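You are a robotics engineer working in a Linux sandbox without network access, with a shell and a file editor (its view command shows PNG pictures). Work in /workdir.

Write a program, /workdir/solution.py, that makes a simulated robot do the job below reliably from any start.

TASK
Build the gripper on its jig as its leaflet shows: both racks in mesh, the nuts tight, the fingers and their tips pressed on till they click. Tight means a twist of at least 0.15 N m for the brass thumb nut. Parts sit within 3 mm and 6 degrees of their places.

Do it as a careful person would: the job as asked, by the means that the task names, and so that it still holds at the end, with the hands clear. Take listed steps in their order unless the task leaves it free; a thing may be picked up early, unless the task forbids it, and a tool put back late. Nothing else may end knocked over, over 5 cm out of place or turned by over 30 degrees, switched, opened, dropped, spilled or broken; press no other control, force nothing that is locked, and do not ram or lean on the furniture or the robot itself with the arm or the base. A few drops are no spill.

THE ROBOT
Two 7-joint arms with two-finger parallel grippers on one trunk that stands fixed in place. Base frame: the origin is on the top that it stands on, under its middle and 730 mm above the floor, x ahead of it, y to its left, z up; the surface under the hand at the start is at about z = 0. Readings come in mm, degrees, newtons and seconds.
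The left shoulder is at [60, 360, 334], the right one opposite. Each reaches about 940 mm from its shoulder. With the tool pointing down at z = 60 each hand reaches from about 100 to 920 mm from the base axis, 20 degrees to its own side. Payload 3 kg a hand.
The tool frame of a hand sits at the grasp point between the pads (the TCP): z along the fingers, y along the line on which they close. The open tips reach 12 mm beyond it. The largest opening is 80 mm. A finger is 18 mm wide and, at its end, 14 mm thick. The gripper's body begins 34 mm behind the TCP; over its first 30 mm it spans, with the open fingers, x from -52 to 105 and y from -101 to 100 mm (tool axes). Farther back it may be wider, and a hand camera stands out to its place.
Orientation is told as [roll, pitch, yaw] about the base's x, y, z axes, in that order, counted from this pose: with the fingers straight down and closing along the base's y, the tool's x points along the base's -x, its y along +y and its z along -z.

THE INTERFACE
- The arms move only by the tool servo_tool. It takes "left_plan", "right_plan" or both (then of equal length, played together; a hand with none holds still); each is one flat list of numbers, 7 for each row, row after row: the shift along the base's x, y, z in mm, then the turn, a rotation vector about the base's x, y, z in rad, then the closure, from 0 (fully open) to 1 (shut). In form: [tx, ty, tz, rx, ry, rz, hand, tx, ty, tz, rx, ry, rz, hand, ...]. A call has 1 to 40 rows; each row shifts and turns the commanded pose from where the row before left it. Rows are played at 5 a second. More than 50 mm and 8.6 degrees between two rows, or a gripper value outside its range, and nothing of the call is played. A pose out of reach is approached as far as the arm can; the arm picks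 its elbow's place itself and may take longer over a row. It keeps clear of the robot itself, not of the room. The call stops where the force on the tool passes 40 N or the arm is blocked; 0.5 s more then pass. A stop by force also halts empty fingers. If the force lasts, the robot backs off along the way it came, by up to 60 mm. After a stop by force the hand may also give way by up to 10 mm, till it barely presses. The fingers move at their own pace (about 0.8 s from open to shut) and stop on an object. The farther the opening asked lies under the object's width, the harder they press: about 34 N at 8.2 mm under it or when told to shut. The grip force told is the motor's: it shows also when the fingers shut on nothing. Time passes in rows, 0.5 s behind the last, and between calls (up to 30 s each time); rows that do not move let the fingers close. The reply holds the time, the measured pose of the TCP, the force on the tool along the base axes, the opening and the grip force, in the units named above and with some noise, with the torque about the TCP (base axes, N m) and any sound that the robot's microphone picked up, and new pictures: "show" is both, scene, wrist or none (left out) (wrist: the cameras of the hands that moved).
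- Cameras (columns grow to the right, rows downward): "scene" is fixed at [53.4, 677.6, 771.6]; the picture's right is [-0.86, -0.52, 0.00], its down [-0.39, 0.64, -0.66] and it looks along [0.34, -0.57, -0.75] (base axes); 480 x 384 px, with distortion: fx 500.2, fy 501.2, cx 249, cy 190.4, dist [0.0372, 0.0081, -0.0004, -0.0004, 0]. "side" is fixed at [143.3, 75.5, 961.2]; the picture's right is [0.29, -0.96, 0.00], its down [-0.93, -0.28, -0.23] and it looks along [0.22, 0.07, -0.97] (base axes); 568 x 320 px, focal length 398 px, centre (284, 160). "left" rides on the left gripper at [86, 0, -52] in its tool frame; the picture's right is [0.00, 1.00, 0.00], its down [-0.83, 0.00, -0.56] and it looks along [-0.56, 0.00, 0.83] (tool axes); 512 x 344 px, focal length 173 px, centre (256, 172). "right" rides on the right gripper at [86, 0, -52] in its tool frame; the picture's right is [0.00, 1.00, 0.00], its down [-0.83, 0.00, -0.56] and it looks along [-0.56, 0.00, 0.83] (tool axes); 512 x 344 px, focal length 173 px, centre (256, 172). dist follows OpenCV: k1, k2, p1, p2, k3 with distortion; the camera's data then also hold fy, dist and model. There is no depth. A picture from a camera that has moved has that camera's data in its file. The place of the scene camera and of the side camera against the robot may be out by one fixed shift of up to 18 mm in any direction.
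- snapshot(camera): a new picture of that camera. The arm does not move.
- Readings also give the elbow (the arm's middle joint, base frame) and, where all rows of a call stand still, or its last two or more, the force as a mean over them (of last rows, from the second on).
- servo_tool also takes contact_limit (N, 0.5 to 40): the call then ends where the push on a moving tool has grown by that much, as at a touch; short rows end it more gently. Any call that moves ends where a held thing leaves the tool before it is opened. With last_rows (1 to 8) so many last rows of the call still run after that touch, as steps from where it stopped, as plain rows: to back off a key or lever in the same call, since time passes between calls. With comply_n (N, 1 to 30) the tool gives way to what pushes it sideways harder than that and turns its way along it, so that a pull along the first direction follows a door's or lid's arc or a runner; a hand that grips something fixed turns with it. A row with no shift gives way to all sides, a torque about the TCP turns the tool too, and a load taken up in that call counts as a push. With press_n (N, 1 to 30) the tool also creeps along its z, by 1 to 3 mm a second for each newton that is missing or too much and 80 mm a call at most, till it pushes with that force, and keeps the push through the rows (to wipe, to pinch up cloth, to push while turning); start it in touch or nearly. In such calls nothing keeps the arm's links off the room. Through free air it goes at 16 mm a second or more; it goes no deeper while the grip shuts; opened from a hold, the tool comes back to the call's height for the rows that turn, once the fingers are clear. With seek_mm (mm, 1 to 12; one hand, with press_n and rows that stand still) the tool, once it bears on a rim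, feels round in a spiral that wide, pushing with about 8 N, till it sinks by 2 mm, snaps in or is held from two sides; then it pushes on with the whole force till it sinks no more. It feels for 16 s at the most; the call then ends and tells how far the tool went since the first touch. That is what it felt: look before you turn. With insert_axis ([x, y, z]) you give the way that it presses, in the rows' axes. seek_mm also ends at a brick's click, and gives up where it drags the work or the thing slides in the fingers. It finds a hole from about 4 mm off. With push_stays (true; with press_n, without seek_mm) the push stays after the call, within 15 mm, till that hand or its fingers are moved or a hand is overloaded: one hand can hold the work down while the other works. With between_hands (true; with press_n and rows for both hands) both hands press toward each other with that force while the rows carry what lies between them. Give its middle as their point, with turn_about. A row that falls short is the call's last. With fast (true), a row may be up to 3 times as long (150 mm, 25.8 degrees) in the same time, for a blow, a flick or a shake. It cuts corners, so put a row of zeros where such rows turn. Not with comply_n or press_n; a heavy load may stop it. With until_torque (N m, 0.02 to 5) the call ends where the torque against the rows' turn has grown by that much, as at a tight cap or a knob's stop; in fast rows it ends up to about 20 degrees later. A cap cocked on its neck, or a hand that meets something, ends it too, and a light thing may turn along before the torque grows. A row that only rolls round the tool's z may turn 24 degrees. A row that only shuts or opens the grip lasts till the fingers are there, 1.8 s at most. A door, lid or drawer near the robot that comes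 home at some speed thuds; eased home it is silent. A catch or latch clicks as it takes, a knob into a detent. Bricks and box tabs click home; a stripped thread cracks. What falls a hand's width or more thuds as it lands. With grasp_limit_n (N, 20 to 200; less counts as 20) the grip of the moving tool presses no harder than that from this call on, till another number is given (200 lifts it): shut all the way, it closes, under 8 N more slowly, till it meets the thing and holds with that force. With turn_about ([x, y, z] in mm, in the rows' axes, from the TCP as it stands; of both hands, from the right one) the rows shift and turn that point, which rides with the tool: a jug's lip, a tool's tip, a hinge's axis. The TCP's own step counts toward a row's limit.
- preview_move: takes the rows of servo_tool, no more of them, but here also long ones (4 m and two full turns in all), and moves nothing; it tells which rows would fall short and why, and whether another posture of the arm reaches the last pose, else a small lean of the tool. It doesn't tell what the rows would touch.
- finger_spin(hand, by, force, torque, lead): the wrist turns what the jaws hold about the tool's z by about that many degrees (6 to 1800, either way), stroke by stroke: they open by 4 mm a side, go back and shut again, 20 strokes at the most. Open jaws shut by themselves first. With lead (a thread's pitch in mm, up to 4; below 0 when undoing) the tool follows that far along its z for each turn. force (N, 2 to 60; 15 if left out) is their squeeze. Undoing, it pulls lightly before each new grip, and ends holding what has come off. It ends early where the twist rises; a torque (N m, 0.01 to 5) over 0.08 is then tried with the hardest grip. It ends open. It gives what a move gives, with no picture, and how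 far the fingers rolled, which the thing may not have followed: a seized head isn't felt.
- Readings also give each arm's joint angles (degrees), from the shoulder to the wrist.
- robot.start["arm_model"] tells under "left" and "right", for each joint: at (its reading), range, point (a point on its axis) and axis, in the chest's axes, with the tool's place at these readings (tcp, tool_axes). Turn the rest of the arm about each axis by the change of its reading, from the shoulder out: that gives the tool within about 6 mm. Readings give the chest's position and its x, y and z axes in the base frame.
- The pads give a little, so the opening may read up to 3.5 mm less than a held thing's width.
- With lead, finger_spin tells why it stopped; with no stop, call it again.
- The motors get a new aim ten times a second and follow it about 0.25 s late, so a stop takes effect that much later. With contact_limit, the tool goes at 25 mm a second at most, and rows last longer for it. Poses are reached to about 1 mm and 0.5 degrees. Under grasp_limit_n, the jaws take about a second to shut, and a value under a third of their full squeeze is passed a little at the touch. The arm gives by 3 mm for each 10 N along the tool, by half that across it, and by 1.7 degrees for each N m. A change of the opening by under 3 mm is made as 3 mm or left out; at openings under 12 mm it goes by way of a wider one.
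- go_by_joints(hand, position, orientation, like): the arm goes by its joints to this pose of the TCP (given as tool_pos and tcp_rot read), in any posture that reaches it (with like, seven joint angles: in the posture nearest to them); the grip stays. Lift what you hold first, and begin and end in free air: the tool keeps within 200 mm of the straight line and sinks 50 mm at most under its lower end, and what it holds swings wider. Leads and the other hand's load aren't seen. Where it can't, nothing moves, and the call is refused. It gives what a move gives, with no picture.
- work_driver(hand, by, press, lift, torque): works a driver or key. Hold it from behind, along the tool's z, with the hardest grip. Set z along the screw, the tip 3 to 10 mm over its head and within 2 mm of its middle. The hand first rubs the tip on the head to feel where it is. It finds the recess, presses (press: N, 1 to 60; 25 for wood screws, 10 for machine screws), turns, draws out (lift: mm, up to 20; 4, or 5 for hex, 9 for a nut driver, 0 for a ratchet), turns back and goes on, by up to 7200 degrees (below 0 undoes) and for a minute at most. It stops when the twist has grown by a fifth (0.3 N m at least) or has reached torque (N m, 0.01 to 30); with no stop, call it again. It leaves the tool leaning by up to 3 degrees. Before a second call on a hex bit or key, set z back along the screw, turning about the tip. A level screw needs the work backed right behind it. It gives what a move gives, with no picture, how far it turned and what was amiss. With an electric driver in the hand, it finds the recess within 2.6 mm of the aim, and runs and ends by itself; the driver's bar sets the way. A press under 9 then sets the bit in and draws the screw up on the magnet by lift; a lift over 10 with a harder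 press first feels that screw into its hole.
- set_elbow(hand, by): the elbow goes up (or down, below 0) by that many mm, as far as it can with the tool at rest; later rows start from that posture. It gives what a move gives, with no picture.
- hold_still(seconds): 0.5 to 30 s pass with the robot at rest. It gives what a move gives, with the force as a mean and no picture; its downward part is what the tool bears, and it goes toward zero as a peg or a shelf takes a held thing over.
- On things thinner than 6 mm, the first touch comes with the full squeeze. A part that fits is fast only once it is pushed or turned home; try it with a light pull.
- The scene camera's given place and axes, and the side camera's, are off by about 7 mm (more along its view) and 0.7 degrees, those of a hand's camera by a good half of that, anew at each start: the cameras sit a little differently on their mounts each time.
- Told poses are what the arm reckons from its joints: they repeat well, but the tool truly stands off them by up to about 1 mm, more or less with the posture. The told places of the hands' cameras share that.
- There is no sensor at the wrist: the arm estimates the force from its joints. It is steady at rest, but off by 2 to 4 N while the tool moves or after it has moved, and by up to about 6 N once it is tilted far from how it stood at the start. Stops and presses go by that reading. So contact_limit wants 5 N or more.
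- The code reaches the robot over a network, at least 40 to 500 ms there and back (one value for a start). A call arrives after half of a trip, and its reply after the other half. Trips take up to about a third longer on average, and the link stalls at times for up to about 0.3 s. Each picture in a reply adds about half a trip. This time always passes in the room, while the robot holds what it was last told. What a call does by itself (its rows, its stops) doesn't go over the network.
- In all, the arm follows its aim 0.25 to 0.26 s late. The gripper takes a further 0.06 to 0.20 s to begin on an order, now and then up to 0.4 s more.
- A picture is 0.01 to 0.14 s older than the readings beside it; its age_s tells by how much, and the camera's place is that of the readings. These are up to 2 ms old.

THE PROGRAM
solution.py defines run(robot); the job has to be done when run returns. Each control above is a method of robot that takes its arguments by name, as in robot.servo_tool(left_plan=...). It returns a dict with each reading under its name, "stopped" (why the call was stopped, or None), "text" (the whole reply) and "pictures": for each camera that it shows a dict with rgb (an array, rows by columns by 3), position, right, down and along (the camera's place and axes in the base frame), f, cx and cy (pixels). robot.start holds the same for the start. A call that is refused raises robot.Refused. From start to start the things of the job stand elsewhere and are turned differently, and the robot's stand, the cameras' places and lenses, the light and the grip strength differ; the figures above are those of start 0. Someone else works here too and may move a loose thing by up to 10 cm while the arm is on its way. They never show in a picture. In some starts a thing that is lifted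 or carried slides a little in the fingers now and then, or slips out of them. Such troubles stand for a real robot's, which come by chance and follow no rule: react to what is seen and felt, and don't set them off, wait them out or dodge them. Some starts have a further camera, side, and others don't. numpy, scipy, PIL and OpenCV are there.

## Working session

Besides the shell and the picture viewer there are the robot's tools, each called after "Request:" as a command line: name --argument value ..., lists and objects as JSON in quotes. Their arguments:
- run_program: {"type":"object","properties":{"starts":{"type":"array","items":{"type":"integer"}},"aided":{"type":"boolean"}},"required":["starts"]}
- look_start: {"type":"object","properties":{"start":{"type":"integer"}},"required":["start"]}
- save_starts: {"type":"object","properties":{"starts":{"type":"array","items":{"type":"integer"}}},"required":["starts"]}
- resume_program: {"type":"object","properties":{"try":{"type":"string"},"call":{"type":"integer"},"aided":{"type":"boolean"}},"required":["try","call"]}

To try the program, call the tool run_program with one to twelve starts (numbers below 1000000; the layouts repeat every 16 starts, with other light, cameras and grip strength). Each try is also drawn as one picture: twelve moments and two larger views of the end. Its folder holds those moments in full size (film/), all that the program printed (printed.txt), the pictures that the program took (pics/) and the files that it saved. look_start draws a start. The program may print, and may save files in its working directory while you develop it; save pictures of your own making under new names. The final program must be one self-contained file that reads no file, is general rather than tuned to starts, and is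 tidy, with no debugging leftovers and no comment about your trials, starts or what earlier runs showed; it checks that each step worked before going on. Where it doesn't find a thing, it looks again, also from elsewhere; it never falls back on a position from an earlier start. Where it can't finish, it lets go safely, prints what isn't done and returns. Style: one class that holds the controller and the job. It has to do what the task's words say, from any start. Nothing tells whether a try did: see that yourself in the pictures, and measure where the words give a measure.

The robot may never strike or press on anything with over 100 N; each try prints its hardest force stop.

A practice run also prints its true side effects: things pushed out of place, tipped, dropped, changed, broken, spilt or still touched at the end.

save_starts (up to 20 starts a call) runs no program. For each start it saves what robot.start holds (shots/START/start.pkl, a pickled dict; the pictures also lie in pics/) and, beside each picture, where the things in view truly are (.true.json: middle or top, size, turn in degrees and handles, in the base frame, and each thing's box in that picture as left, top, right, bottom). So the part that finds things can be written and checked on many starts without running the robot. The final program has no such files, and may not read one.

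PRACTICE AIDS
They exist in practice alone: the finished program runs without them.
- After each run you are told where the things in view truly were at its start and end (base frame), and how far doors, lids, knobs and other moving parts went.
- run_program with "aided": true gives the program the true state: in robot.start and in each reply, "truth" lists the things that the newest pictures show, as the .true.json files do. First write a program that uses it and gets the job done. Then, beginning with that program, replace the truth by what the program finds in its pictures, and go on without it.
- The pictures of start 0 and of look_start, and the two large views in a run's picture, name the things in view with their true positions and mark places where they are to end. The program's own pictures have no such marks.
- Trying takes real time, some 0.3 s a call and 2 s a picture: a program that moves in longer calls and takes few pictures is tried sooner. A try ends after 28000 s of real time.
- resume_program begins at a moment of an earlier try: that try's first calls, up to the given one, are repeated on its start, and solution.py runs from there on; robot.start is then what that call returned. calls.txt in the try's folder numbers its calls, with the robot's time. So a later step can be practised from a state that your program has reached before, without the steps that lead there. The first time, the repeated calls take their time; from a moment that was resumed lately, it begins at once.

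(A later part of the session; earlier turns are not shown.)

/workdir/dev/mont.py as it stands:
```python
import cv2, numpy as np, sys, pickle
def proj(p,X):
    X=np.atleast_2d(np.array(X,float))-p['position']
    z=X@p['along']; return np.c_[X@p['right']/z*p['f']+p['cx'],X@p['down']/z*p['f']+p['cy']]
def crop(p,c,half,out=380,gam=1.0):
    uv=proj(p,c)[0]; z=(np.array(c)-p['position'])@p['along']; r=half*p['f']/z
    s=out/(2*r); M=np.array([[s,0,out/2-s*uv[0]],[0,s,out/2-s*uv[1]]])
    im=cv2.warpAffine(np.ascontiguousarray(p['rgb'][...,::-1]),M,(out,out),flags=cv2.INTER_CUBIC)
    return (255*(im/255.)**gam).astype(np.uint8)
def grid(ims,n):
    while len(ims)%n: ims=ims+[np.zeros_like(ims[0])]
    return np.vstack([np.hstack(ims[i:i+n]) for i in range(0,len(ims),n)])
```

View /workdir/v/a.png

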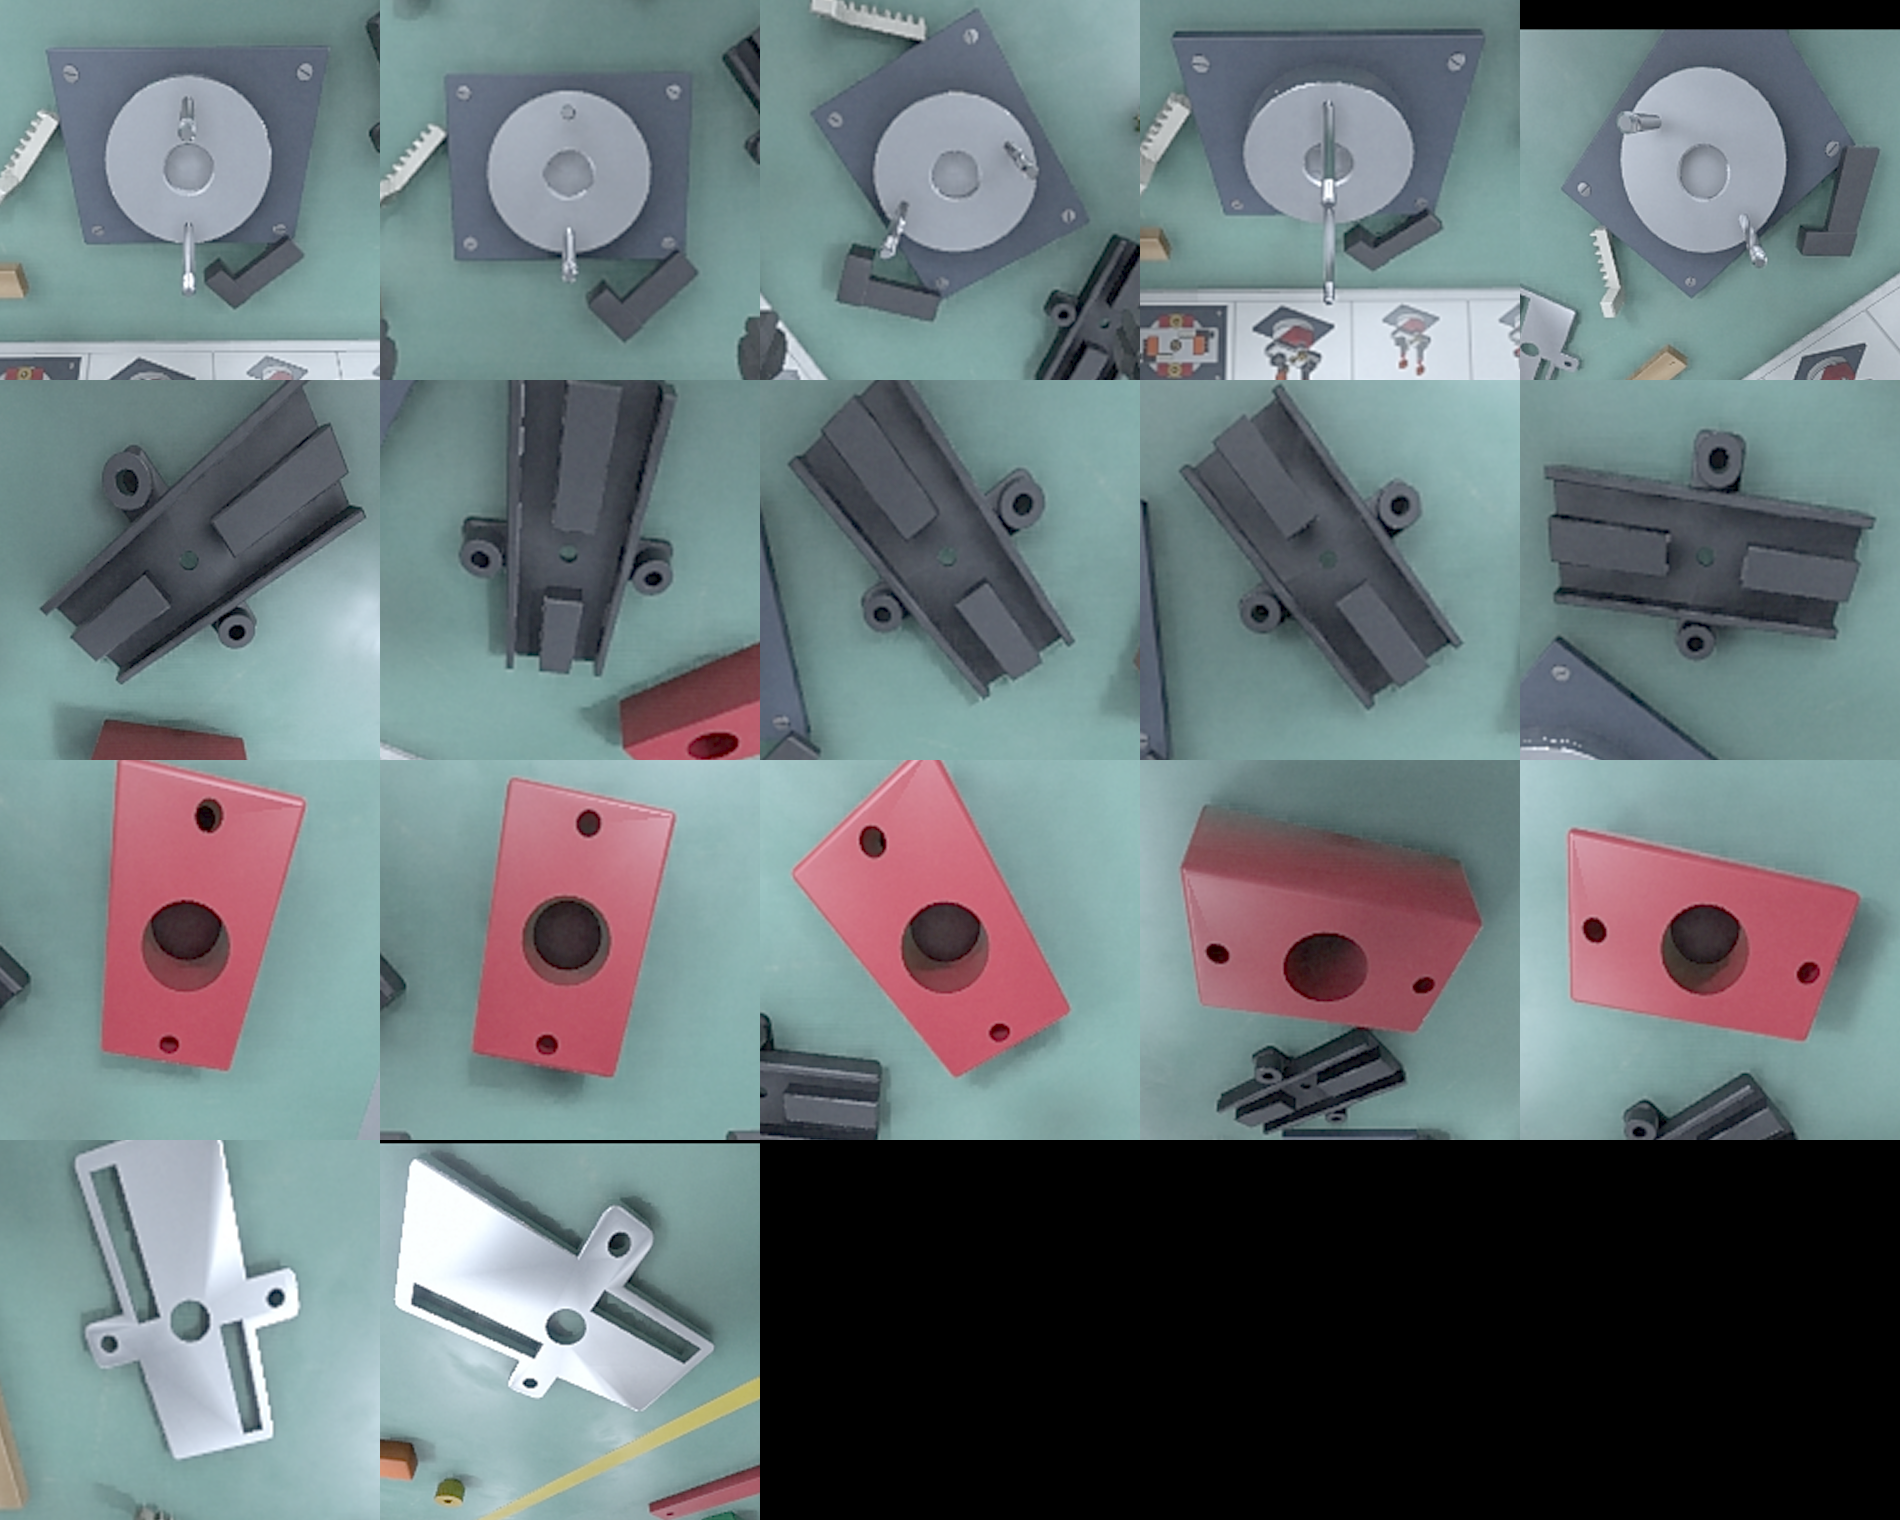

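```bash
cd /workdir; cat > dev/a_geom.py <<'E'
from types import SimpleNamespace

import cv2
import numpy as np
from scipy.spatial import ConvexHull
from scipy.spatial.transform import Rotation

EX, EY, EZ = np.eye(3)


# ---------------------------------------------------------------- poses (4 x 4, mm)

def pose(position=(0, 0, 0), rotation=np.eye(3)):
    result = np.eye(4)
    result[:3, :3], result[:3, 3] = rotation, position
    return result


def turn(axis, degrees):
    return pose(rotation=Rotation.from_rotvec(np.radians(degrees) * unit(axis)).as_matrix())


def shift(x, y, z):
    return pose((x, y, z))


def inverse(p):
    return pose(-p[:3, :3].T @ p[:3, 3], p[:3, :3].T)


def apply(p, points):
    return np.asarray(points, float) @ p[:3, :3].T + p[:3, 3]


def unit(v):
    v = np.asarray(v, float)
    return v / (np.linalg.norm(v, axis=-1, keepdims=True) + 1e-12)


def rotvec(matrix):
    return Rotation.from_matrix(matrix[:3, :3]).as_rotvec()


def nudged(p, step):
    """The pose shifted by step[:3] and turned about its own origin by step[3:], in outer axes."""
    return pose(p[:3, 3] + step[:3], Rotation.from_rotvec(step[3:]).as_matrix() @ p[:3, :3])


def difference(a, b):
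    """The step that nudges pose a onto pose b."""
    return np.r_[b[:3, 3] - a[:3, 3], rotvec(b[:3, :3] @ a[:3, :3].T)]


# ---------------------------------------------------------------- solids

def prism(outline, z0, z1, top=None, cut=False):
    low = np.c_[outline, np.full(len(outline), z0)].astype(float)
    high = np.c_[outline if top is None else top, np.full(len(outline), z1)].astype(float)
    edges = [(ring[i - 1], ring[i]) for ring in (low, high) for i in range(len(ring))]
    return SimpleNamespace(corners=np.r_[low, high], edges=edges + list(zip(low, high)), cut=cut, round=None)


def rectangle(x0, x1, y0, y1):
    return [(x0, y0), (x1, y0), (x1, y1), (x0, y1)]


def box(x0, x1, y0, y1, z0, z1, cut=False):
    return prism(rectangle(x0, x1, y0, y1), z0, z1, cut=cut)


def rod(x, y, radius, z0, z1, top=None, cut=False):
    top = radius if top is None else top
    angles = np.linspace(0, 2 * np.pi, 16 if radius < 15 else 40, endpoint=False)
    circle = np.c_[np.cos(angles), np.sin(angles)]
    solid = prism([x, y] + radius * circle, z0, z1, [x, y] + top * circle, cut)
    solid.edges, solid.round = [], (x, y, radius, top, z0, z1)
    return solid


def edge_samples(solids, spacing):
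    points, tangents = [], []
    for solid in solids:
        for a, b in solid.edges:
            count = max(1, int(np.linalg.norm(b - a) / spacing + 0.3))
            points += [a + (b - a) * (i + 0.5) / count for i in range(count)]
            tangents += [unit(b - a)] * count
        if solid.round:
            x, y, r0, r1, z0, z1 = solid.round
            for radius, z in ((r0, z0), (r1, z1)):
                for a in np.linspace(0, 2 * np.pi, 4 * max(2, int(1.6 * radius / spacing + 0.4)), endpoint=False):
                    points.append([x + radius * np.cos(a), y + radius * np.sin(a), z])
                    tangents.append([-np.sin(a), np.cos(a), 0])
    return np.array(points), np.array(tangents)


def body(solids, spacing=2.0):
    """A rigid body made of convex solids, some of them cut out, with points along its creases."""
    planes = [np.unique(np.round(ConvexHull(s.corners).equations, 5), axis=0) for s in solids]
    for plane, solid in zip(planes, solids):
        plane[:, 3] -= 0.02 if solid.cut else 0.005
    corners = np.concatenate([s.corners for s in solids if not s.cut])
    b = SimpleNamespace(planes=np.concatenate(planes), first=np.cumsum([0] + [len(p) for p in planes[:-1]]),
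                        cut=np.array([s.cut for s in solids]), hull=corners[ConvexHull(corners).vertices],
                        rounds=[s.round for s in solids if s.round and not s.cut], spacing=spacing, solids=solids)
    b.middle = (corners.min(0) + corners.max(0)) / 2
    b.radius = np.linalg.norm(corners - b.middle, axis=1).max()
    points, tangents = edge_samples(solids, spacing)
    across = unit(np.cross(tangents, np.where(np.abs(tangents[:, 2:]) > 0.9, EX, EZ)))
    other = np.cross(tangents, across)
    filled = sum(depth_outside(b, points + 0.45 * (np.cos(a) * across + np.sin(a) * other)) < 0
                 for a in (np.arange(12) + 0.5) * np.pi / 6)
    b.crease = filled % 6 > 0
    b.points, b.tangents = points[b.crease], tangents[b.crease]
    return b


def depth_outside(b, points):
    """Roughly the signed distance of points from a body, never more than the true one."""
    each = np.maximum.reduceat(points @ b.planes[:, :3].T + b.planes[:, 3], b.first, axis=1)
    distance = each[:, ~b.cut].min(1)
    return np.maximum(distance, -each[:, b.cut].min(1)) if b.cut.any() else distance


def first_hit(b, eye, rays):
    """How far along each ray (as a multiple of it) the body begins; inf where it is missed."""
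    slope = rays @ b.planes[:, :3].T
    slope[np.abs(slope) < 1e-9] = 1e-9
    t = -(b.planes[:, :3] @ eye + b.planes[:, 3]) / slope
    enter = np.maximum.reduceat(np.where(slope < 0, t, 0), b.first, axis=1)
    leave = np.minimum.reduceat(np.where(slope > 0, t, np.inf), b.first, axis=1)
    hit = enter[:, ~b.cut]
    for k in np.flatnonzero(b.cut):
        hit = np.where((hit >= enter[:, k, None]) & (hit < leave[:, k, None]), leave[:, k, None], hit)
    return np.where(hit < leave[:, ~b.cut], hit, np.inf).min(1)


def outline_of_rounds(b, eye):
    points, tangents = [np.zeros((0, 3))], [np.zeros((0, 3))]
    for x, y, r0, r1, z0, z1 in b.rounds:
        offset = eye[:2] - [x, y]
        count = int((z1 - z0) / b.spacing)
        reach = (r0 + (r1 - r0) * (eye[2] - z0) / (z1 - z0)) / (np.linalg.norm(offset) + 1e-9)
        if count and abs(reach) < 0.9:
            along = (np.arange(count)[:, None] + 0.5) / count
            for side in (-1, 1):
                a = np.arctan2(offset[1], offset[0]) + side * np.arccos(reach)
                low, high = (np.array([x + r * np.cos(a), y + r * np.sin(a), z]) for r, z in ((r0, z0), (r1, z1)))
                points.append(low + along * (high - low))
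                tangents.append(np.tile(unit(high - low), (count, 1)))
    return np.concatenate(points), np.concatenate(tangents)
E
cat > dev/meas.py <<'E'
import sys,glob,pickle; sys.path.insert(0,'/workdir/dev')
from a_geom import *
from mont import grid
def load(f):
    p=pickle.load(open(f,'rb'))
    R=np.array([p['right'],p['down'],p['along']]).T; u,_,vt=np.linalg.svd(R)
    im=np.sqrt(p['rgb'].astype(np.float32)+4)
    return SimpleNamespace(name=f,cam=pose(p['position'],u@vt),f=p['f'],c=np.array([p['cx']-.5,p['cy']-.5]),rgb=p['rgb'],im=cv2.GaussianBlur(im,(0,0),0.5),d=np.zeros(6))
def camof(v,he): return nudged(v.cam,v.d)@nudged(np.eye(4),he[:6])
def proj(v,he,X):
    q=apply(inverse(camof(v,he)),X); return q[:,:2]/q[:,2:]*(v.f+he[6])+v.c
def allpts(b,eye):
    p,t=outline_of_rounds(b,eye); return np.r_[b.points,p],np.r_[b.tangents,t]
def visible(b,P,v,he,eye=None):
    eye=apply(inverse(P),camof(v,he)[:3,3]); p,t=allpts(b,eye); r=p-eye
    h=first_hit(b,eye,r); ok=h>1-0.7/np.linalg.norm(r,axis=1)
    u=proj(v,he,apply(P,p)); d=proj(v,he,apply(P,p+t*.5))-u
    ok&=(u[:,0]>6)&(u[:,0]<505)&(u[:,1]>5)&(u[:,1]<215)&(np.linalg.norm(d,axis=1)>0.08)
    d=unit(d); return ok,eye,u,np.c_[-d[:,1],d[:,0]]
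def search(v,u,n,k):
    s=np.arange(-k-1,k+1.01,0.5); t=np.c_[n[:,1],-n[:,0]]
    prof=0
    for o in(-.7,0,.7):
        g=(u[:,None]+s[None,:,None]*n[:,None]+o*t[:,None]).astype(np.float32)
        prof=prof+cv2.remap(v.im,g[...,0],g[...,1],cv2.INTER_CUBIC)/3
    g=np.linalg.norm(prof[:,2:]-prof[:,:-2],axis=2); s=s[1:-1]
    pk=(g[:,1:-1]>=g[:,2:])&(g[:,1:-1]>g[:,:-2])
    sc=np.where(pk,np.minimum(g[:,1:-1],1.2)*np.exp(-.5*(s[1:-1]/(k*.6))**2),0); j=sc.argmax(1)+1; i=np.arange(len(u))
    a,b_,c=g[i,j-1],g[i,j],g[i,j+1]; off=s[j]+.25*(a-c)/np.minimum(a-2*b_+c,-1e-6)
    w=np.clip((b_-.2)/.6,0,1)*(sc.max(1)>0)
    return off,w
def fit(items,he,fit_he=False,ks=(6,4,3,2,1.5,1.5,1.5),per_view=0):
    """items: dicts build, dims(dict), free(list), P, dof, views"""
    for k in ks:
        obs=[]; x0=[]; pri=[]
        for it in items:
            b=body(it['build'](**it['dims']),it.get('sp',2.)); it['b']=b
            ds=[]
            for nme in it['free']:
                d=dict(it['dims']); d[nme]+=1e-3; so=it['build'](**d); b2=SimpleNamespace(**vars(b))
                p2,t2=edge_samples(so,b.spacing)
                if len(p2)!=len(b.crease):
                    d[nme]-=2e-3; so=it['build'](**d); p2,t2=edge_samples(so,b.spacing); b2.sg=-1
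                else: b2.sg=1
                b2.points=p2[b.crease]; b2.rounds=[s.round for s in so if s.round and not s.cut]; ds.append(b2)
            it['ds']=ds
        views=list({id(v):v for it in items for v in it['views']}.values())
        n=7+sum(len(it['dof'])+len(it['free']) for it in items); nv=n; n+=3*len(views)
        A=[];r=[];W=[]; o=7
        for it in items:
            b=it['b'];P=it['P']; it['o']=o; rr=[]
            for v in it['views']:
                ok,eye,u,nn=visible(b,P,v,he)
                if ok.sum()<5: continue
                p=allpts(b,eye)[0][ok];u=u[ok];nn=nn[ok]; off,w=search(v,u,nn,k); J=np.zeros((len(p),n)); X=apply(P,p)
                dn=lambda u2,e:((u2-u)*nn).sum(1)/e
                for j in range(7):
                    e=np.zeros(7); e[j]=1e-4; J[:,j]=dn(proj(v,he+e,X),1e-4)
                for a,j in enumerate(it['dof']):
                    e=np.zeros(6); e[j]=1e-4; J[:,o+a]=dn(proj(v,he,apply(nudged(P,e),p)),1e-4)
                for a,b2 in enumerate(it['ds']):
                    p2=allpts(b2,eye)[0]
                    if len(p2)==len(ok): J[:,o+len(it['dof'])+a]=dn(proj(v,he,apply(P,p2[ok])),1e-3*b2.sg)
                vi=[id(x) for x in views].index(id(v))
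                for j in range(3): J[:,nv+3*vi+j]=dn(proj(v,he,X-np.eye(3)[j]*1e-3),1e-3)
                A.append(J);r.append(off);W.append(w); rr.append(np.abs(off[w>.5]))
            it['res']=np.median(np.concatenate(rr)); o+=len(it['dof'])+len(it['free'])
        A=np.concatenate(A);r=np.concatenate(r);W=np.concatenate(W)
        lam=np.full(n,1e-2); lam[:7]=[1e-2]*6+[1e8 if fit_he<2 else 1e-2] if fit_he else 1e12; lam[nv:]=per_view or 1e12
        cur=np.zeros(n); cur[nv:]=np.concatenate([v.d[:3] for v in views]) if per_view else 0
        x=np.zeros(n)
        for _ in range(5):
            w=W/(1+((r-A@x)/(k*.25))**2); x=np.linalg.solve(A.T@(A*w[:,None])+np.diag(lam),A.T@(w*r)-lam*cur)
        he=he+x[:7]
        for i,v in enumerate(views): v.d[:3]+=x[nv+3*i:nv+3*i+3]
        for it in items:
            o=it['o']; e=np.zeros(6); e[it['dof']]=x[o:o+len(it['dof'])]; it['P']=nudged(it['P'],e)
            for a,nme in enumerate(it['free']): it['dims'][nme]+=np.clip(x[o+len(it['dof'])+a],-1.5,1.5)
    for it in items:
        it['b']=body(it['build'](**it['dims']),it.get('sp',2.))
        print(it['build'].__name__,'res %.2f'%it['res'],np.round(it['P'][:3,3],2),np.round(Rotation.from_matrix(it['P'][:3,:3]).as_euler('xyz',degrees=True),2),{k:round(float(x),2) for k,x in it['dims'].items() if k in it['free']})
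    if fit_he: print('he',np.round(he[:3],2),np.round(np.degrees(he[3:6]),3),round(he[6],2))
    return he
def show(it,v,he,out=480,gam=.6,pad=1.1):
    b=body(it['build'](**it['dims']),1.5);P=it['P']; ok,eye,u,n=visible(b,P,v,he)
    uu=proj(v,he,apply(P,b.hull)); c=(uu.min(0)+uu.max(0))/2; s=out/((uu.max(0)-uu.min(0)).max()*pad+8)
    M=np.array([[s,0,out/2-s*c[0]],[0,s,out/2-s*c[1]]]); im=cv2.warpAffine(np.ascontiguousarray(v.rgb[...,::-1]),M,(out,out),flags=cv2.INTER_CUBIC)
    im=(255*(im/255.)**gam).astype(np.uint8)
    for q in (u[ok]-c)*s+out/2: cv2.circle(im,(int(q[0]*16),int(q[1]*16)),14,(255,0,255),-1,cv2.LINE_AA,4)
    return im
def ortho(v,he,P,z,hx,hy,s=6,gam=.6,step=10):
    xs=np.arange(-hx*s,hx*s)/s; ys=-np.arange(-hy*s,hy*s)/s; X,Y=np.meshgrid(xs,ys)
    u=proj(v,he,apply(P,np.c_[X.ravel(),Y.ravel(),np.full(X.size,z)])).astype(np.float32).reshape(*X.shape,2)
    im=cv2.remap(np.ascontiguousarray(v.rgb[...,::-1]),u[...,0],u[...,1],cv2.INTER_CUBIC); im=(255*(im/255.)**gam).astype(np.uint8)
    for x in range(-(hx//step)*step,hx,step):
        for y in range(-(hy//step)*step,hy,step): cv2.drawMarker(im,(int((x+hx)*s),int((hy-y)*s)),(255,0,255) if x and y else (0,255,255),0,5)
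    return im
def PY(x,y,z,yaw): return shift(x,y,z)@turn(EZ,yaw)
E
cat > dev/m1.py <<'E'
from meas import *
V=[load(f) for f in sorted(glob.glob('/workdir/runs/006_start6/jig_*.pkl'))]
he=np.zeros(7)
ims=[ortho(V[1],he,PY(400,125,0,0),z,80,80,4) for z in (6,20)]+[ortho(V[3],he,PY(400,125,0,0),z,80,80,4) for z in (6,)]
G=[load(f) for f in sorted(glob.glob('/workdir/runs/006_start6/guide_*.pkl'))]
ims+=[ortho(G[3],he,PY(365,265,0,37),14,64,64,5),ortho(load('/workdir/runs/006_start6/cover_0.pkl'),he,PY(388,-80,0,-76),6,64,64,5),ortho(load('/workdir/runs/006_start6/housing_3.pkl'),he,PY(378,382,0,-101),35,64,64,5)]
cv2.imwrite('/workdir/v/a.png',grid(ims,3))
E
cd dev; python3 m1.py
```

```text
(no output)
```

View /workdir/v/a.png

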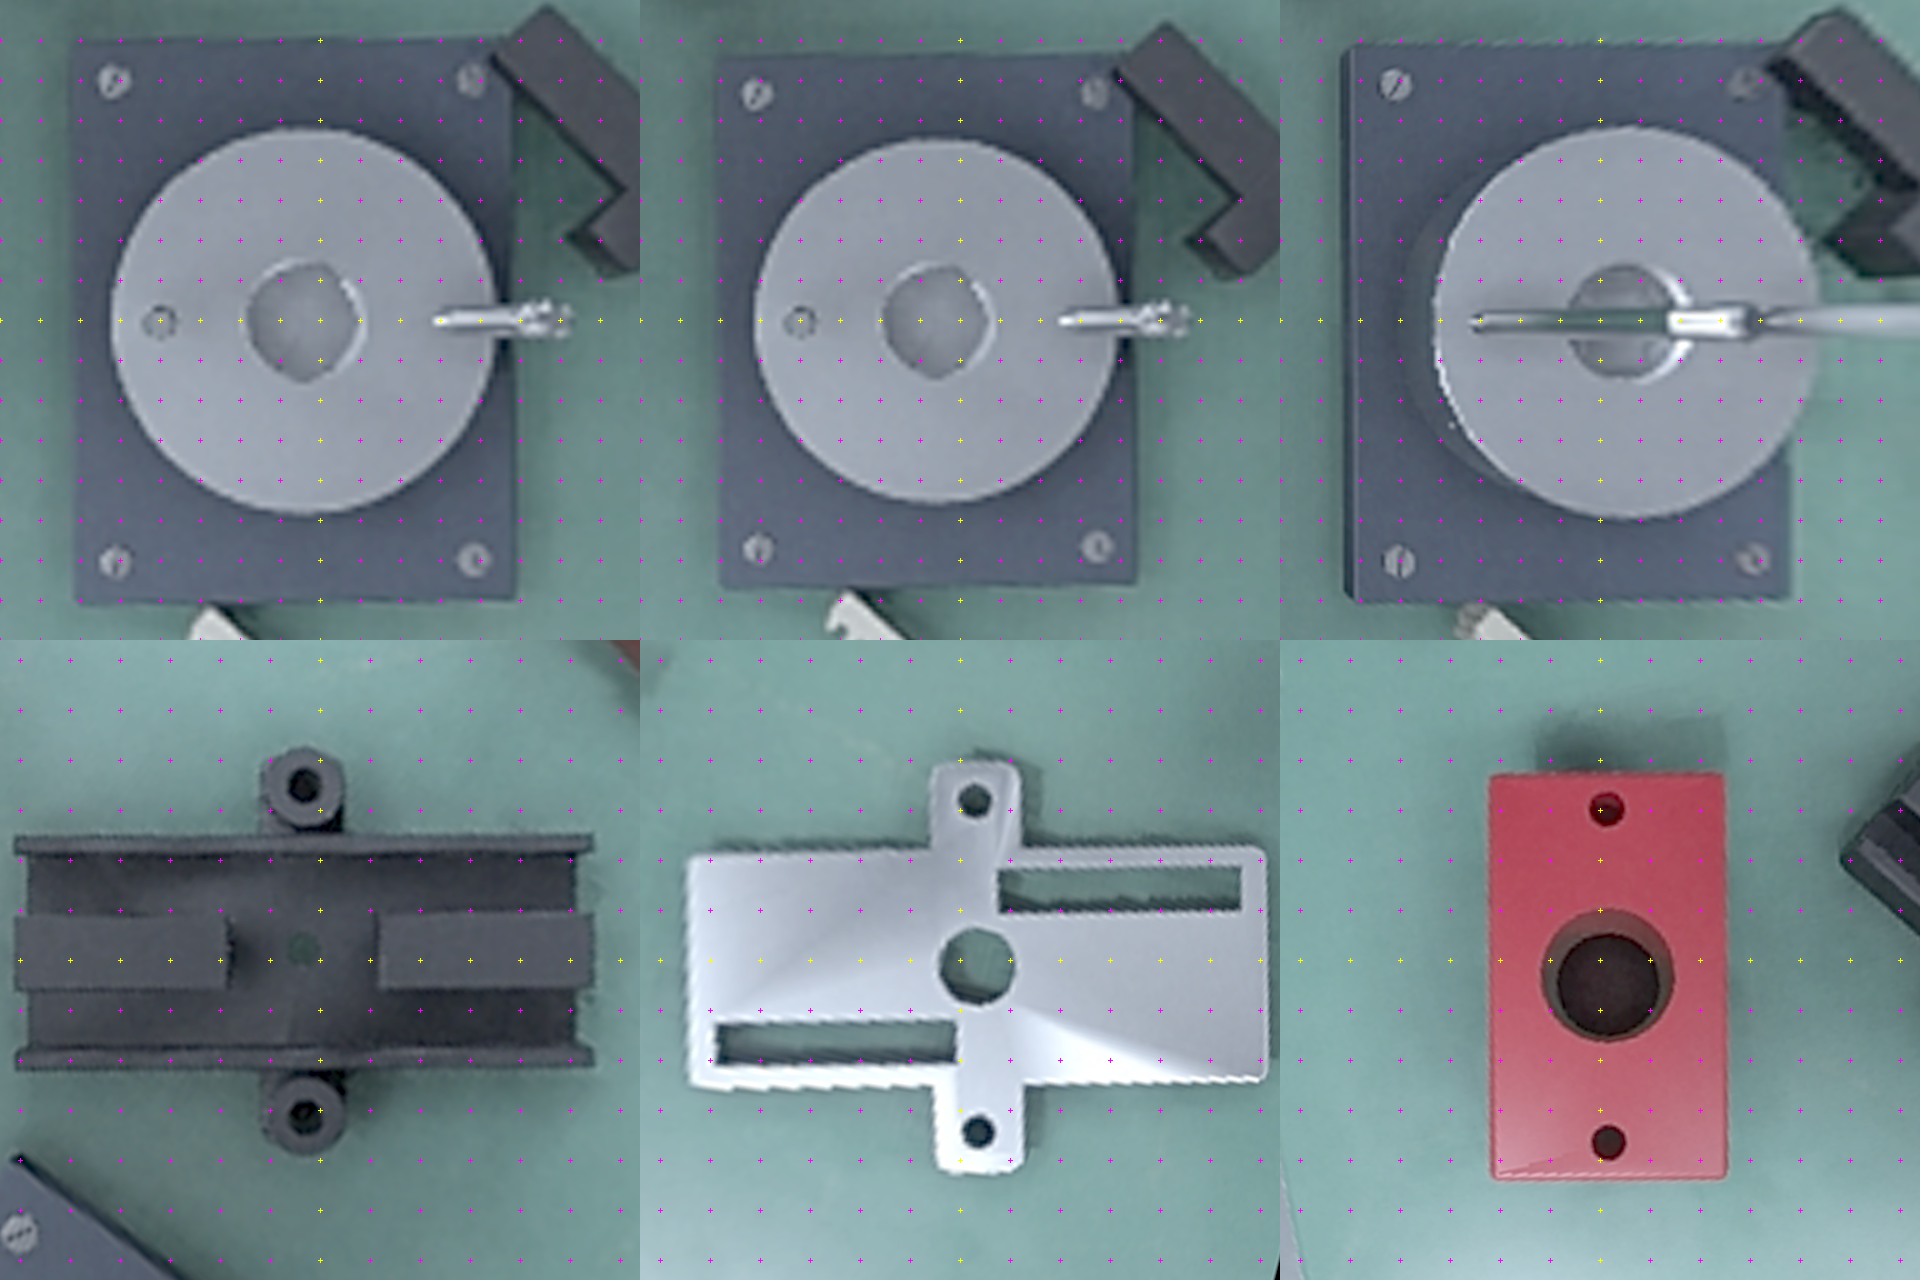

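```bash
cd /workdir/dev; cat > mods.py <<'E'
from meas import *
def jig(a,b,t,r,h,pr,pd,sy,sr,sh,scx,scy):
    return [box(-a,a,-b,b,0,t),rod(0,0,r,t,h),rod(0,0,pr,h-pd,h,cut=True)]+[rod(0,s*sy,sr,h,sh) for s in(-1,1)]+[rod(i*scx,j*scy,4,t,t+.6) for i in(-1,1) for j in(-1,1)]
def housing(a,b,h,r,sy,sr):
    return [box(-a,a,-b,b,0,h),rod(0,0,r,0,h,cut=True)]+[rod(0,s*sy,sr,0,h,cut=True) for s in(-1,1)]
def guide(a,b,bi,h,t,rw,r0,rh,sy,br,bh,sr,cr,ew,el):
    return [box(-a,a,-b,b,0,t),box(-a,a,bi,b,t,h),box(-a,a,-b,-bi,t,h),box(r0,a,-rw,rw,t,rh),box(-a,-r0,-rw,rw,t,rh),box(-ew,ew,-el,el,0,t),rod(0,0,cr,0,t,cut=True)]+[rod(0,s*sy,br,t,bh) for s in(-1,1)]+[rod(0,s*sy,sr,0,bh,cut=True) for s in(-1,1)]
def cover(a,b,t,ew,el,cr,sy,sr,x0,x1,y0,y1):
    return [box(-a,a,-b,b,0,t),box(-ew,ew,-el,el,0,t),rod(0,0,cr,0,t,cut=True),box(x0,x1,y0,y1,0,t,True),box(-x1,-x0,-y1,-y0,0,t,True)]+[rod(0,s*sy,sr,0,t,cut=True) for s in(-1,1)]
def item(build,dims,P,views,free=None,dof=(0,1,5),sp=2.): return dict(build=build,dims=dims,P=P,views=views,free=list(dims) if free is None else free,dof=list(dof),sp=sp)
def L(run,k): return [load(f) for f in sorted(glob.glob(f'/workdir/runs/{run}/{k}_*.pkl'))]
E
cat > m2.py <<'E'
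from mods import *
V=L('006_start6','jig'); G=L('006_start6','guide'); H=L('006_start6','housing'); C=L('006_start6','cover')
he=np.zeros(7)
J=item(jig,dict(a=70,b=55,t=6,r=45,h=20,pr=13.5,pd=5,sy=33,sr=3,sh=88,scx=60,scy=45),PY(397,125,0,-90),V,free=[],sp=4.)
he=fit([J],he,1,ks=(8,6,4,3,3,2))
J['free']=['a','b','t','r','h','pr','pd','sy','sr','scx','scy']
HH=item(housing,dict(a=24,b=41,h=35,r=13.2,sy=33,sr=3.4),PY(378,382,0,-101),H,free=[],sp=3.)
GG=item(guide,dict(a=58,b=23,bi=20,h=14,t=4,rw=7.5,r0=15,rh=14,sy=33,br=8,bh=14,sr=3.4,cr=3.2,ew=8,el=41),PY(365,265,0,37),G,free=[],sp=3.)
CC=item(cover,dict(a=58,b=23,t=6,ew=9,el=41,cr=7.8,sy=33,sr=3.4,x0=4,x1=53,y0=11,y1=19.5),PY(388,-80,0,-76),C+[V[2],V[4]],free=[],sp=3.)
he=fit([J,HH,GG,CC],he,1,ks=(4,3,2))
for it in(HH,GG,CC): it['free']=list(it['dims'])
he=fit([J,HH,GG,CC],he,2,ks=(3,2,2,1.5,1.5,1.5),per_view=10)
print(np.round([v.d[:3] for v in V+G+H+C],2).tolist())
cv2.imwrite('/workdir/v/a.png',grid([show(J,V[i],he) for i in(3,4,7,11)]+[show(GG,G[i],he) for i in(0,1,5,7)]+[show(HH,H[i],he) for i in(0,3)]+[show(CC,C[i],he) for i in(0,1)],4))
pickle.dump(he,open('he6.pkl','wb'))
E
time python3 m2.py
```

```text
jig res 0.41 [396.14 125.02   0.  ] [  0.     0.   -89.94] {}
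he [0.52 0.36 1.93] [-0.467 -0.109  0.373] -0.0
jig res 0.38 [396.28 125.08   0.  ] [  0.     0.   -89.89] {'a': 69.88, 'b': 55.02, 't': 7.07, 'r': 44.93, 'h': 20.0, 'pr': 13.18, 'pd': 0.63, 'sy': 33.12, 'sr': 2.76, 'scx': 59.49, 'scy': 44.44}
housing res 0.51 [377.43 381.61   0.  ] [   0.      0.   -101.08] {}
guide res 0.43 [364.22 265.37   0.  ] [ 0.    0.   36.87] {}
cover res 0.37 [386.88 -80.24   0.  ] [  0.     0.   -75.76] {}
he [0.83 2.18 1.49] [-0.202 -0.15   0.318] -0.0
jig res 0.33 [396.3  125.05   0.  ] [  0.     0.   -89.89] {'a': 70.07, 'b': 55.11, 't': 5.47, 'r': 44.85, 'h': 20.0, 'pr': 13.32, 'pd': 2.5, 'sy': 33.32, 'sr': 2.8, 'scx': 59.61, 'scy': 44.5}
housing res 0.20 [377.03 381.77   0.  ] [   0.    0. -101.] {'a': 23.3, 'b': 40.23, 'h': 34.3, 'r': 13.22, 'sy': 32.87, 'sr': 3.43}
guide res 0.21 [364.2  265.19   0.  ] [ 0.    0.   36.95] {'a': 57.84, 'b': 23.48, 'bi': 19.67, 'h': 12.41, 't': 3.08, 'rw': 7.59, 'r0': 15.07, 'rh': 12.36, 'sy': 32.97, 'br': 7.74, 'bh': 13.05, 'sr': 3.46, 'cr': 3.5, 'ew': 9.03, 'el': 39.92}
cover res 0.14 [386.8  -80.18   0.  ] [  0.     0.   -75.71] {'a': 57.87, 'b': 23.45, 't': 5.2, 'ew': 8.95, 'el': 40.8, 'cr': 7.68, 'sy': 32.97, 'sr': 3.24, 'x0': 4.36, 'x1': 52.75, 'y0': 10.53, 'y1': 19.48}
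he [0.62 0.64 2.95] [-0.431 -0.103  0.319] -0.56
[[-0.4, 0.05, -0.19], [-0.04, -0.02, -0.2], [0.26, -0.09, -0.2], [-0.27, -0.13, -0.23], [-0.02, -0.07, 0.13], [0.02, 0.14, -0.04], [0.03, 0.64, -0.21], [0.32, 0.27, 0.01], [0.05, 0.05, -0.15], [-0.03, 0.02, -0.19], [0.14, -0.42, 0.08], [0.07, -0.54, -0.12], [-0.28, 0.06, 0.14], [-0.12, 0.09, 0.21], [0.03, 0.04, 0.04], [0.23, 0.1, -0.1], [0.33, -0.14, 0.03], [-0.17, 0.31, -0.09], [0.12, -0.26, -0.05], [-0.14, -0.2, -0.04], [0.33, 0.21, -0.13], [0.29, 0.08, -0.19], [0.07, -0.34, -0.15], [-0.18, 0.1, 0.33], [-0.13, -0.05, 0.26], [-0.37, -0.01, 0.16], [-0.09, 0.26, 0.03], [-0.03, -0.16, 0.19]]
real	0m5.152s
user	0m6.580s
sys	0m0.222s
```

View /workdir/v/a.png

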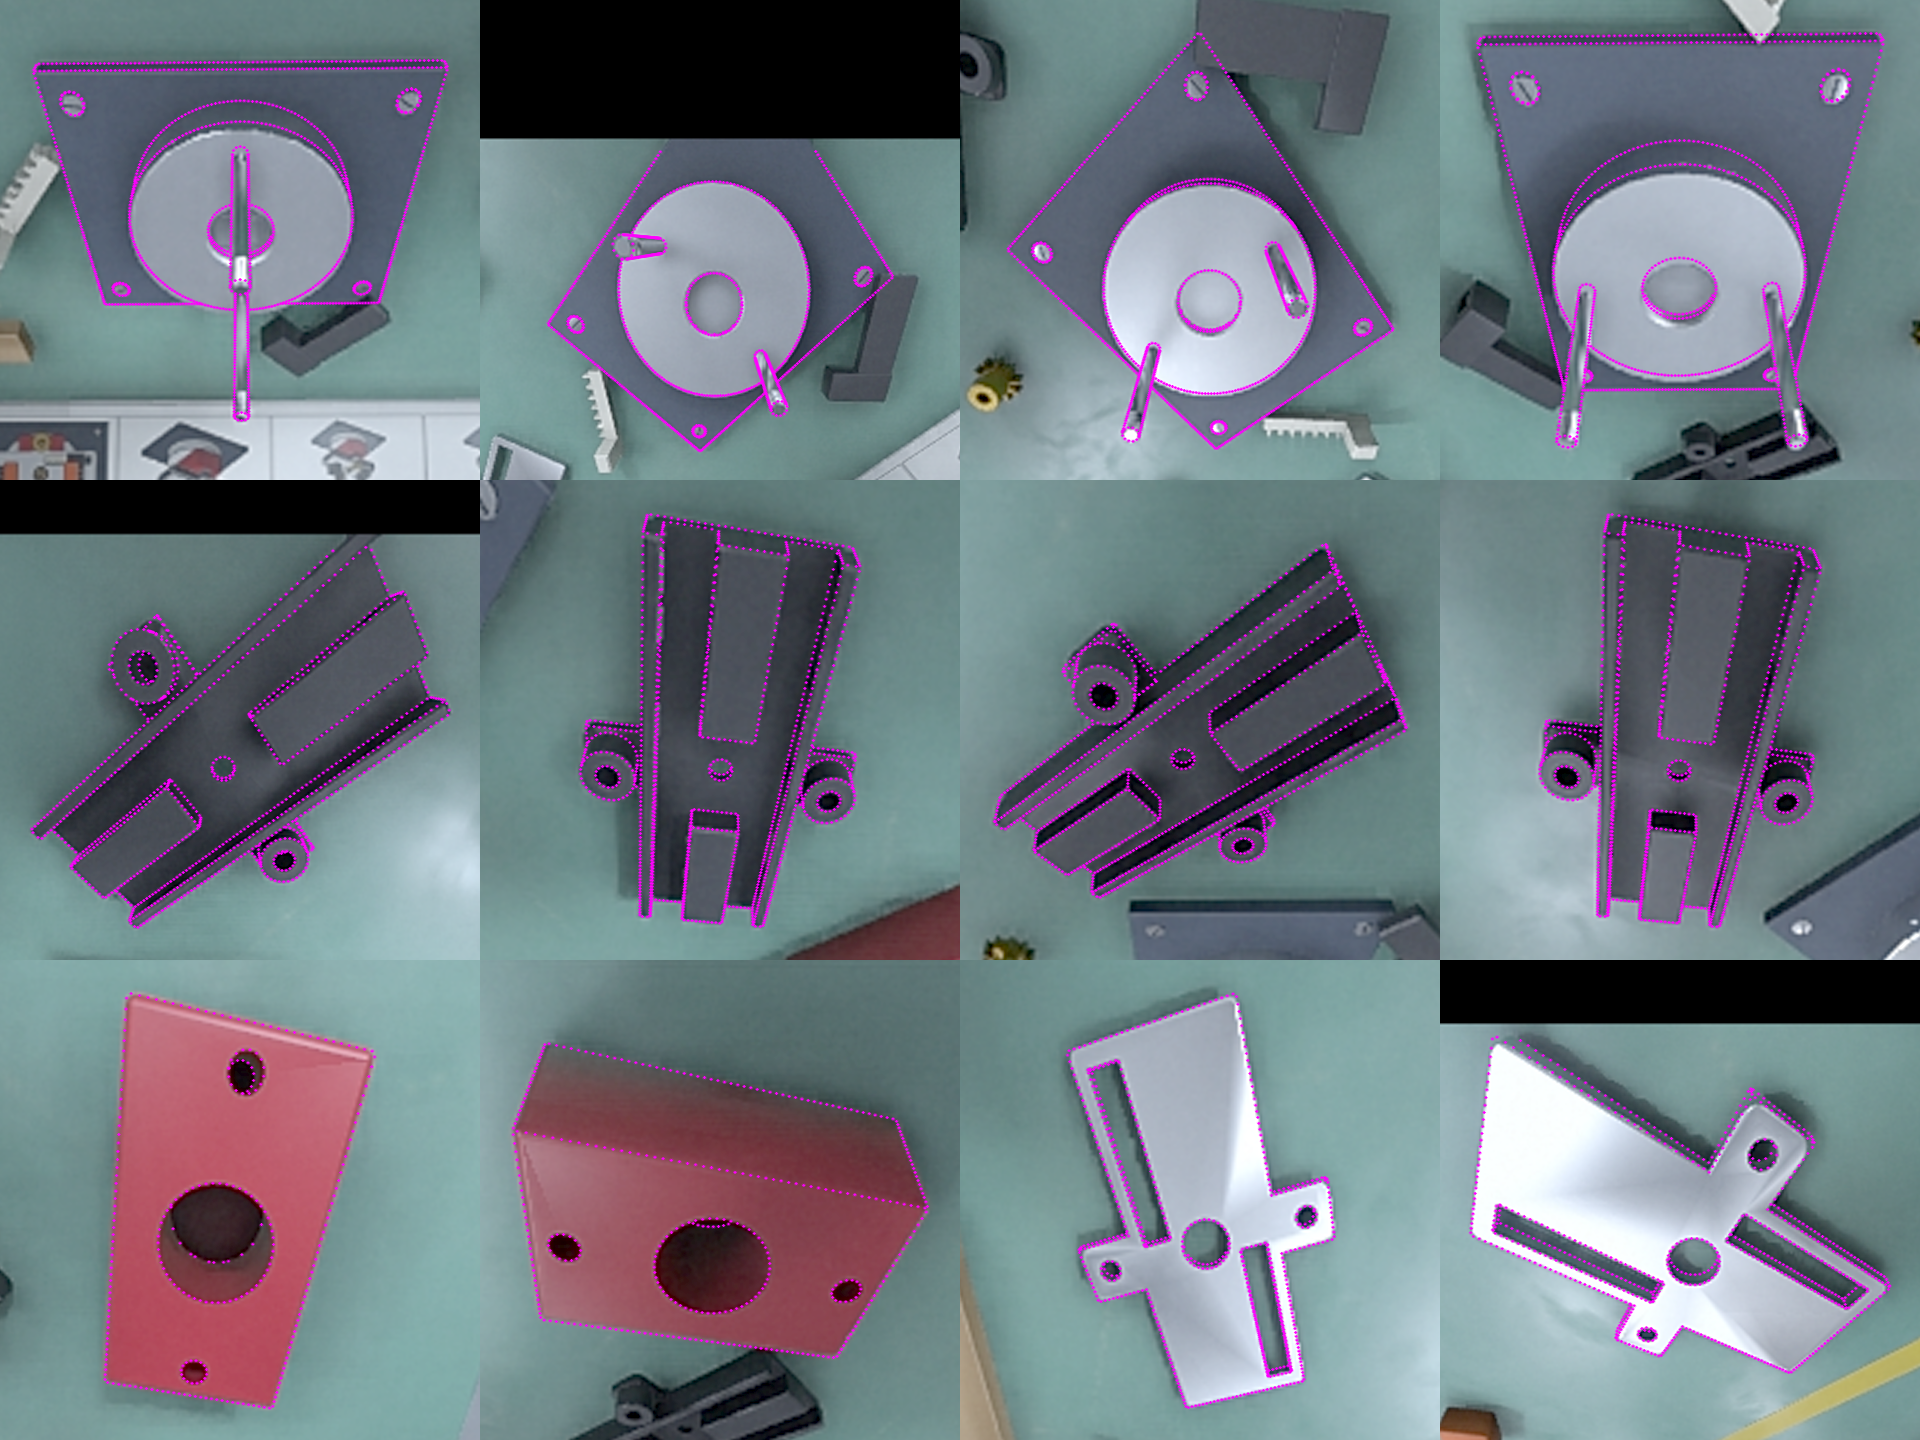

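```bash
cd /workdir/dev; cat >> mods.py <<'E'
def rack(a,y0,y1,h,px0,px1,py0,py1,ph,pc,t0,pitch,tb,tt,ty,th):
    s=[box(-a,a,y0,y1,0,h),box(px0,px1,py0,py1,h,ph-pc),prism(rectangle(px0,px1,py0,py1),ph-pc,ph,rectangle(px0+pc*.6,px1-pc*.6,py0+pc*.6,py1-pc*.6))]
    for i in range(9):
        x=t0+i*pitch
        s.append(prism([(x-tb,y0),(x-tt,ty),(x+tt,ty),(x+tb,y0)],0,th))
    return s
def finger(x0,x1,y0,y1,h,bx0,bx1,by0,by1,H,sx0,sx1,sy0,sy1):
    return [box(x0,x1,y0,y1,0,h),box(bx0,bx1,by0,by1,h,H),box(sx0,sx1,sy0,sy1,0,14,True)]
def tip(a,b,h,sa,sb): return [box(-a,a,-b,b,0,h),box(-sa,sa,-sb,sb,0,14,True)]
def nut(r,h,sr): return [rod(0,0,r,0,h),rod(0,0,sr,0,h,cut=True)]
def pinion(r,h,sr,rr,th,tr,tb,tt,n=10):
    s=[rod(0,0,r,th,h),rod(0,0,rr,0,th),rod(0,0,sr,0,h,cut=True)]
    for i in range(n):
        a=2*np.pi*i/n; R=np.array([[np.cos(a),np.sin(a)],[-np.sin(a),np.cos(a)]])
        s.append(prism(np.array([(rr-.3,-tb),(tr,-tt),(tr,tt),(rr-.3,tb)])@R,0,th))
    return s
def motor(r,h,sr,H): return [rod(0,0,r,0,h),rod(0,0,sr,h,H)]
E
cat > m3.py <<'E'
from mods import *
V=L('006_start6','jig'); he=pickle.load(open('he6.pkl','rb'))
J=item(jig,dict(a=70,b=55,t=6,r=45,h=23.3,pr=13.2,pd=6,sy=33,sr=3,sh=88.5,scx=60,scy=45),PY(396.3,125,0,-90),V,sp=3.)
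he=fit([J],he,1,ks=(3,3,2,2,1.5,1.5),per_view=10)
V=L('004_start0','jig'); J['free']=[]; J['views']=V; J['P']=PY(396,175,0,-90)
RK=L('004_start0','rack');PN=L('004_start0','pinion');FG=L('004_start0','finger');N=L('004_start0','nut')
NN=item(nut,dict(r=10,h=16,sr=3),PY(362,-5,0,0),N,dof=(0,1));N2=item(nut,dict(r=10,h=16,sr=3),PY(314,-14,0,0),N,dof=(0,1))
he=fit([J],np.zeros(7),1,ks=(8,6,4,3,2,2,1.5))
he=fit([J,NN,N2],he,1,ks=(4,3,2,2,1.5),per_view=10)
pickle.dump(he,open('he0.pkl','wb'))
ims=[ortho(RK[i],he,PY(373,314,0,-1),z,40,20,12,step=5) for i,z in((0,8),(3,8),(0,32),(3,32))]
ims+=[ortho(FG[i],he,PY(297,68,0,14),14,40,20,12,step=5) for i in(0,3)]
ims+=[np.hstack([ortho(PN[i],he,PY(270,248,0,-47),z,20,20,12,step=5) for z in (8,24)]) for i in(1,2)]
cv2.imwrite('/workdir/v/a.png',grid(ims,2))
E
python3 m3.py
```

```text
jig res 0.18 [396.23 125.06   0.  ] [  0.     0.   -89.95] {'a': 70.02, 'b': 55.05, 't': 6.93, 'r': 44.25, 'h': 25.16, 'pr': 13.04, 'pd': 5.81, 'sy': 33.21, 'sr': 2.83, 'sh': 89.73, 'scx': 59.56, 'scy': 44.51}
he [0.59 1.28 1.84] [-0.439 -0.123  0.385] -0.56
jig res 0.53 [396.81 176.02   0.  ] [   0.      0.   -113.31] {}
he [ 21.94  -8.08 -13.53] [ -3.627 -14.981  18.553] 0.0
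jig res 0.47 [396.92 175.41   0.  ] [   0.      0.   -109.73] {}
nut res 0.30 [359.38  -6.42   0.  ] [0. 0. 0.] {'r': 9.63, 'h': 21.55, 'sr': 3.02}
nut res 0.67 [315.76 -15.01   0.  ] [0. 0. 0.] {'r': 8.9, 'h': 18.92, 'sr': 3.68}
he [ 15.57  -3.82 -11.78] [ -2.088 -12.538  15.885] 0.0
```

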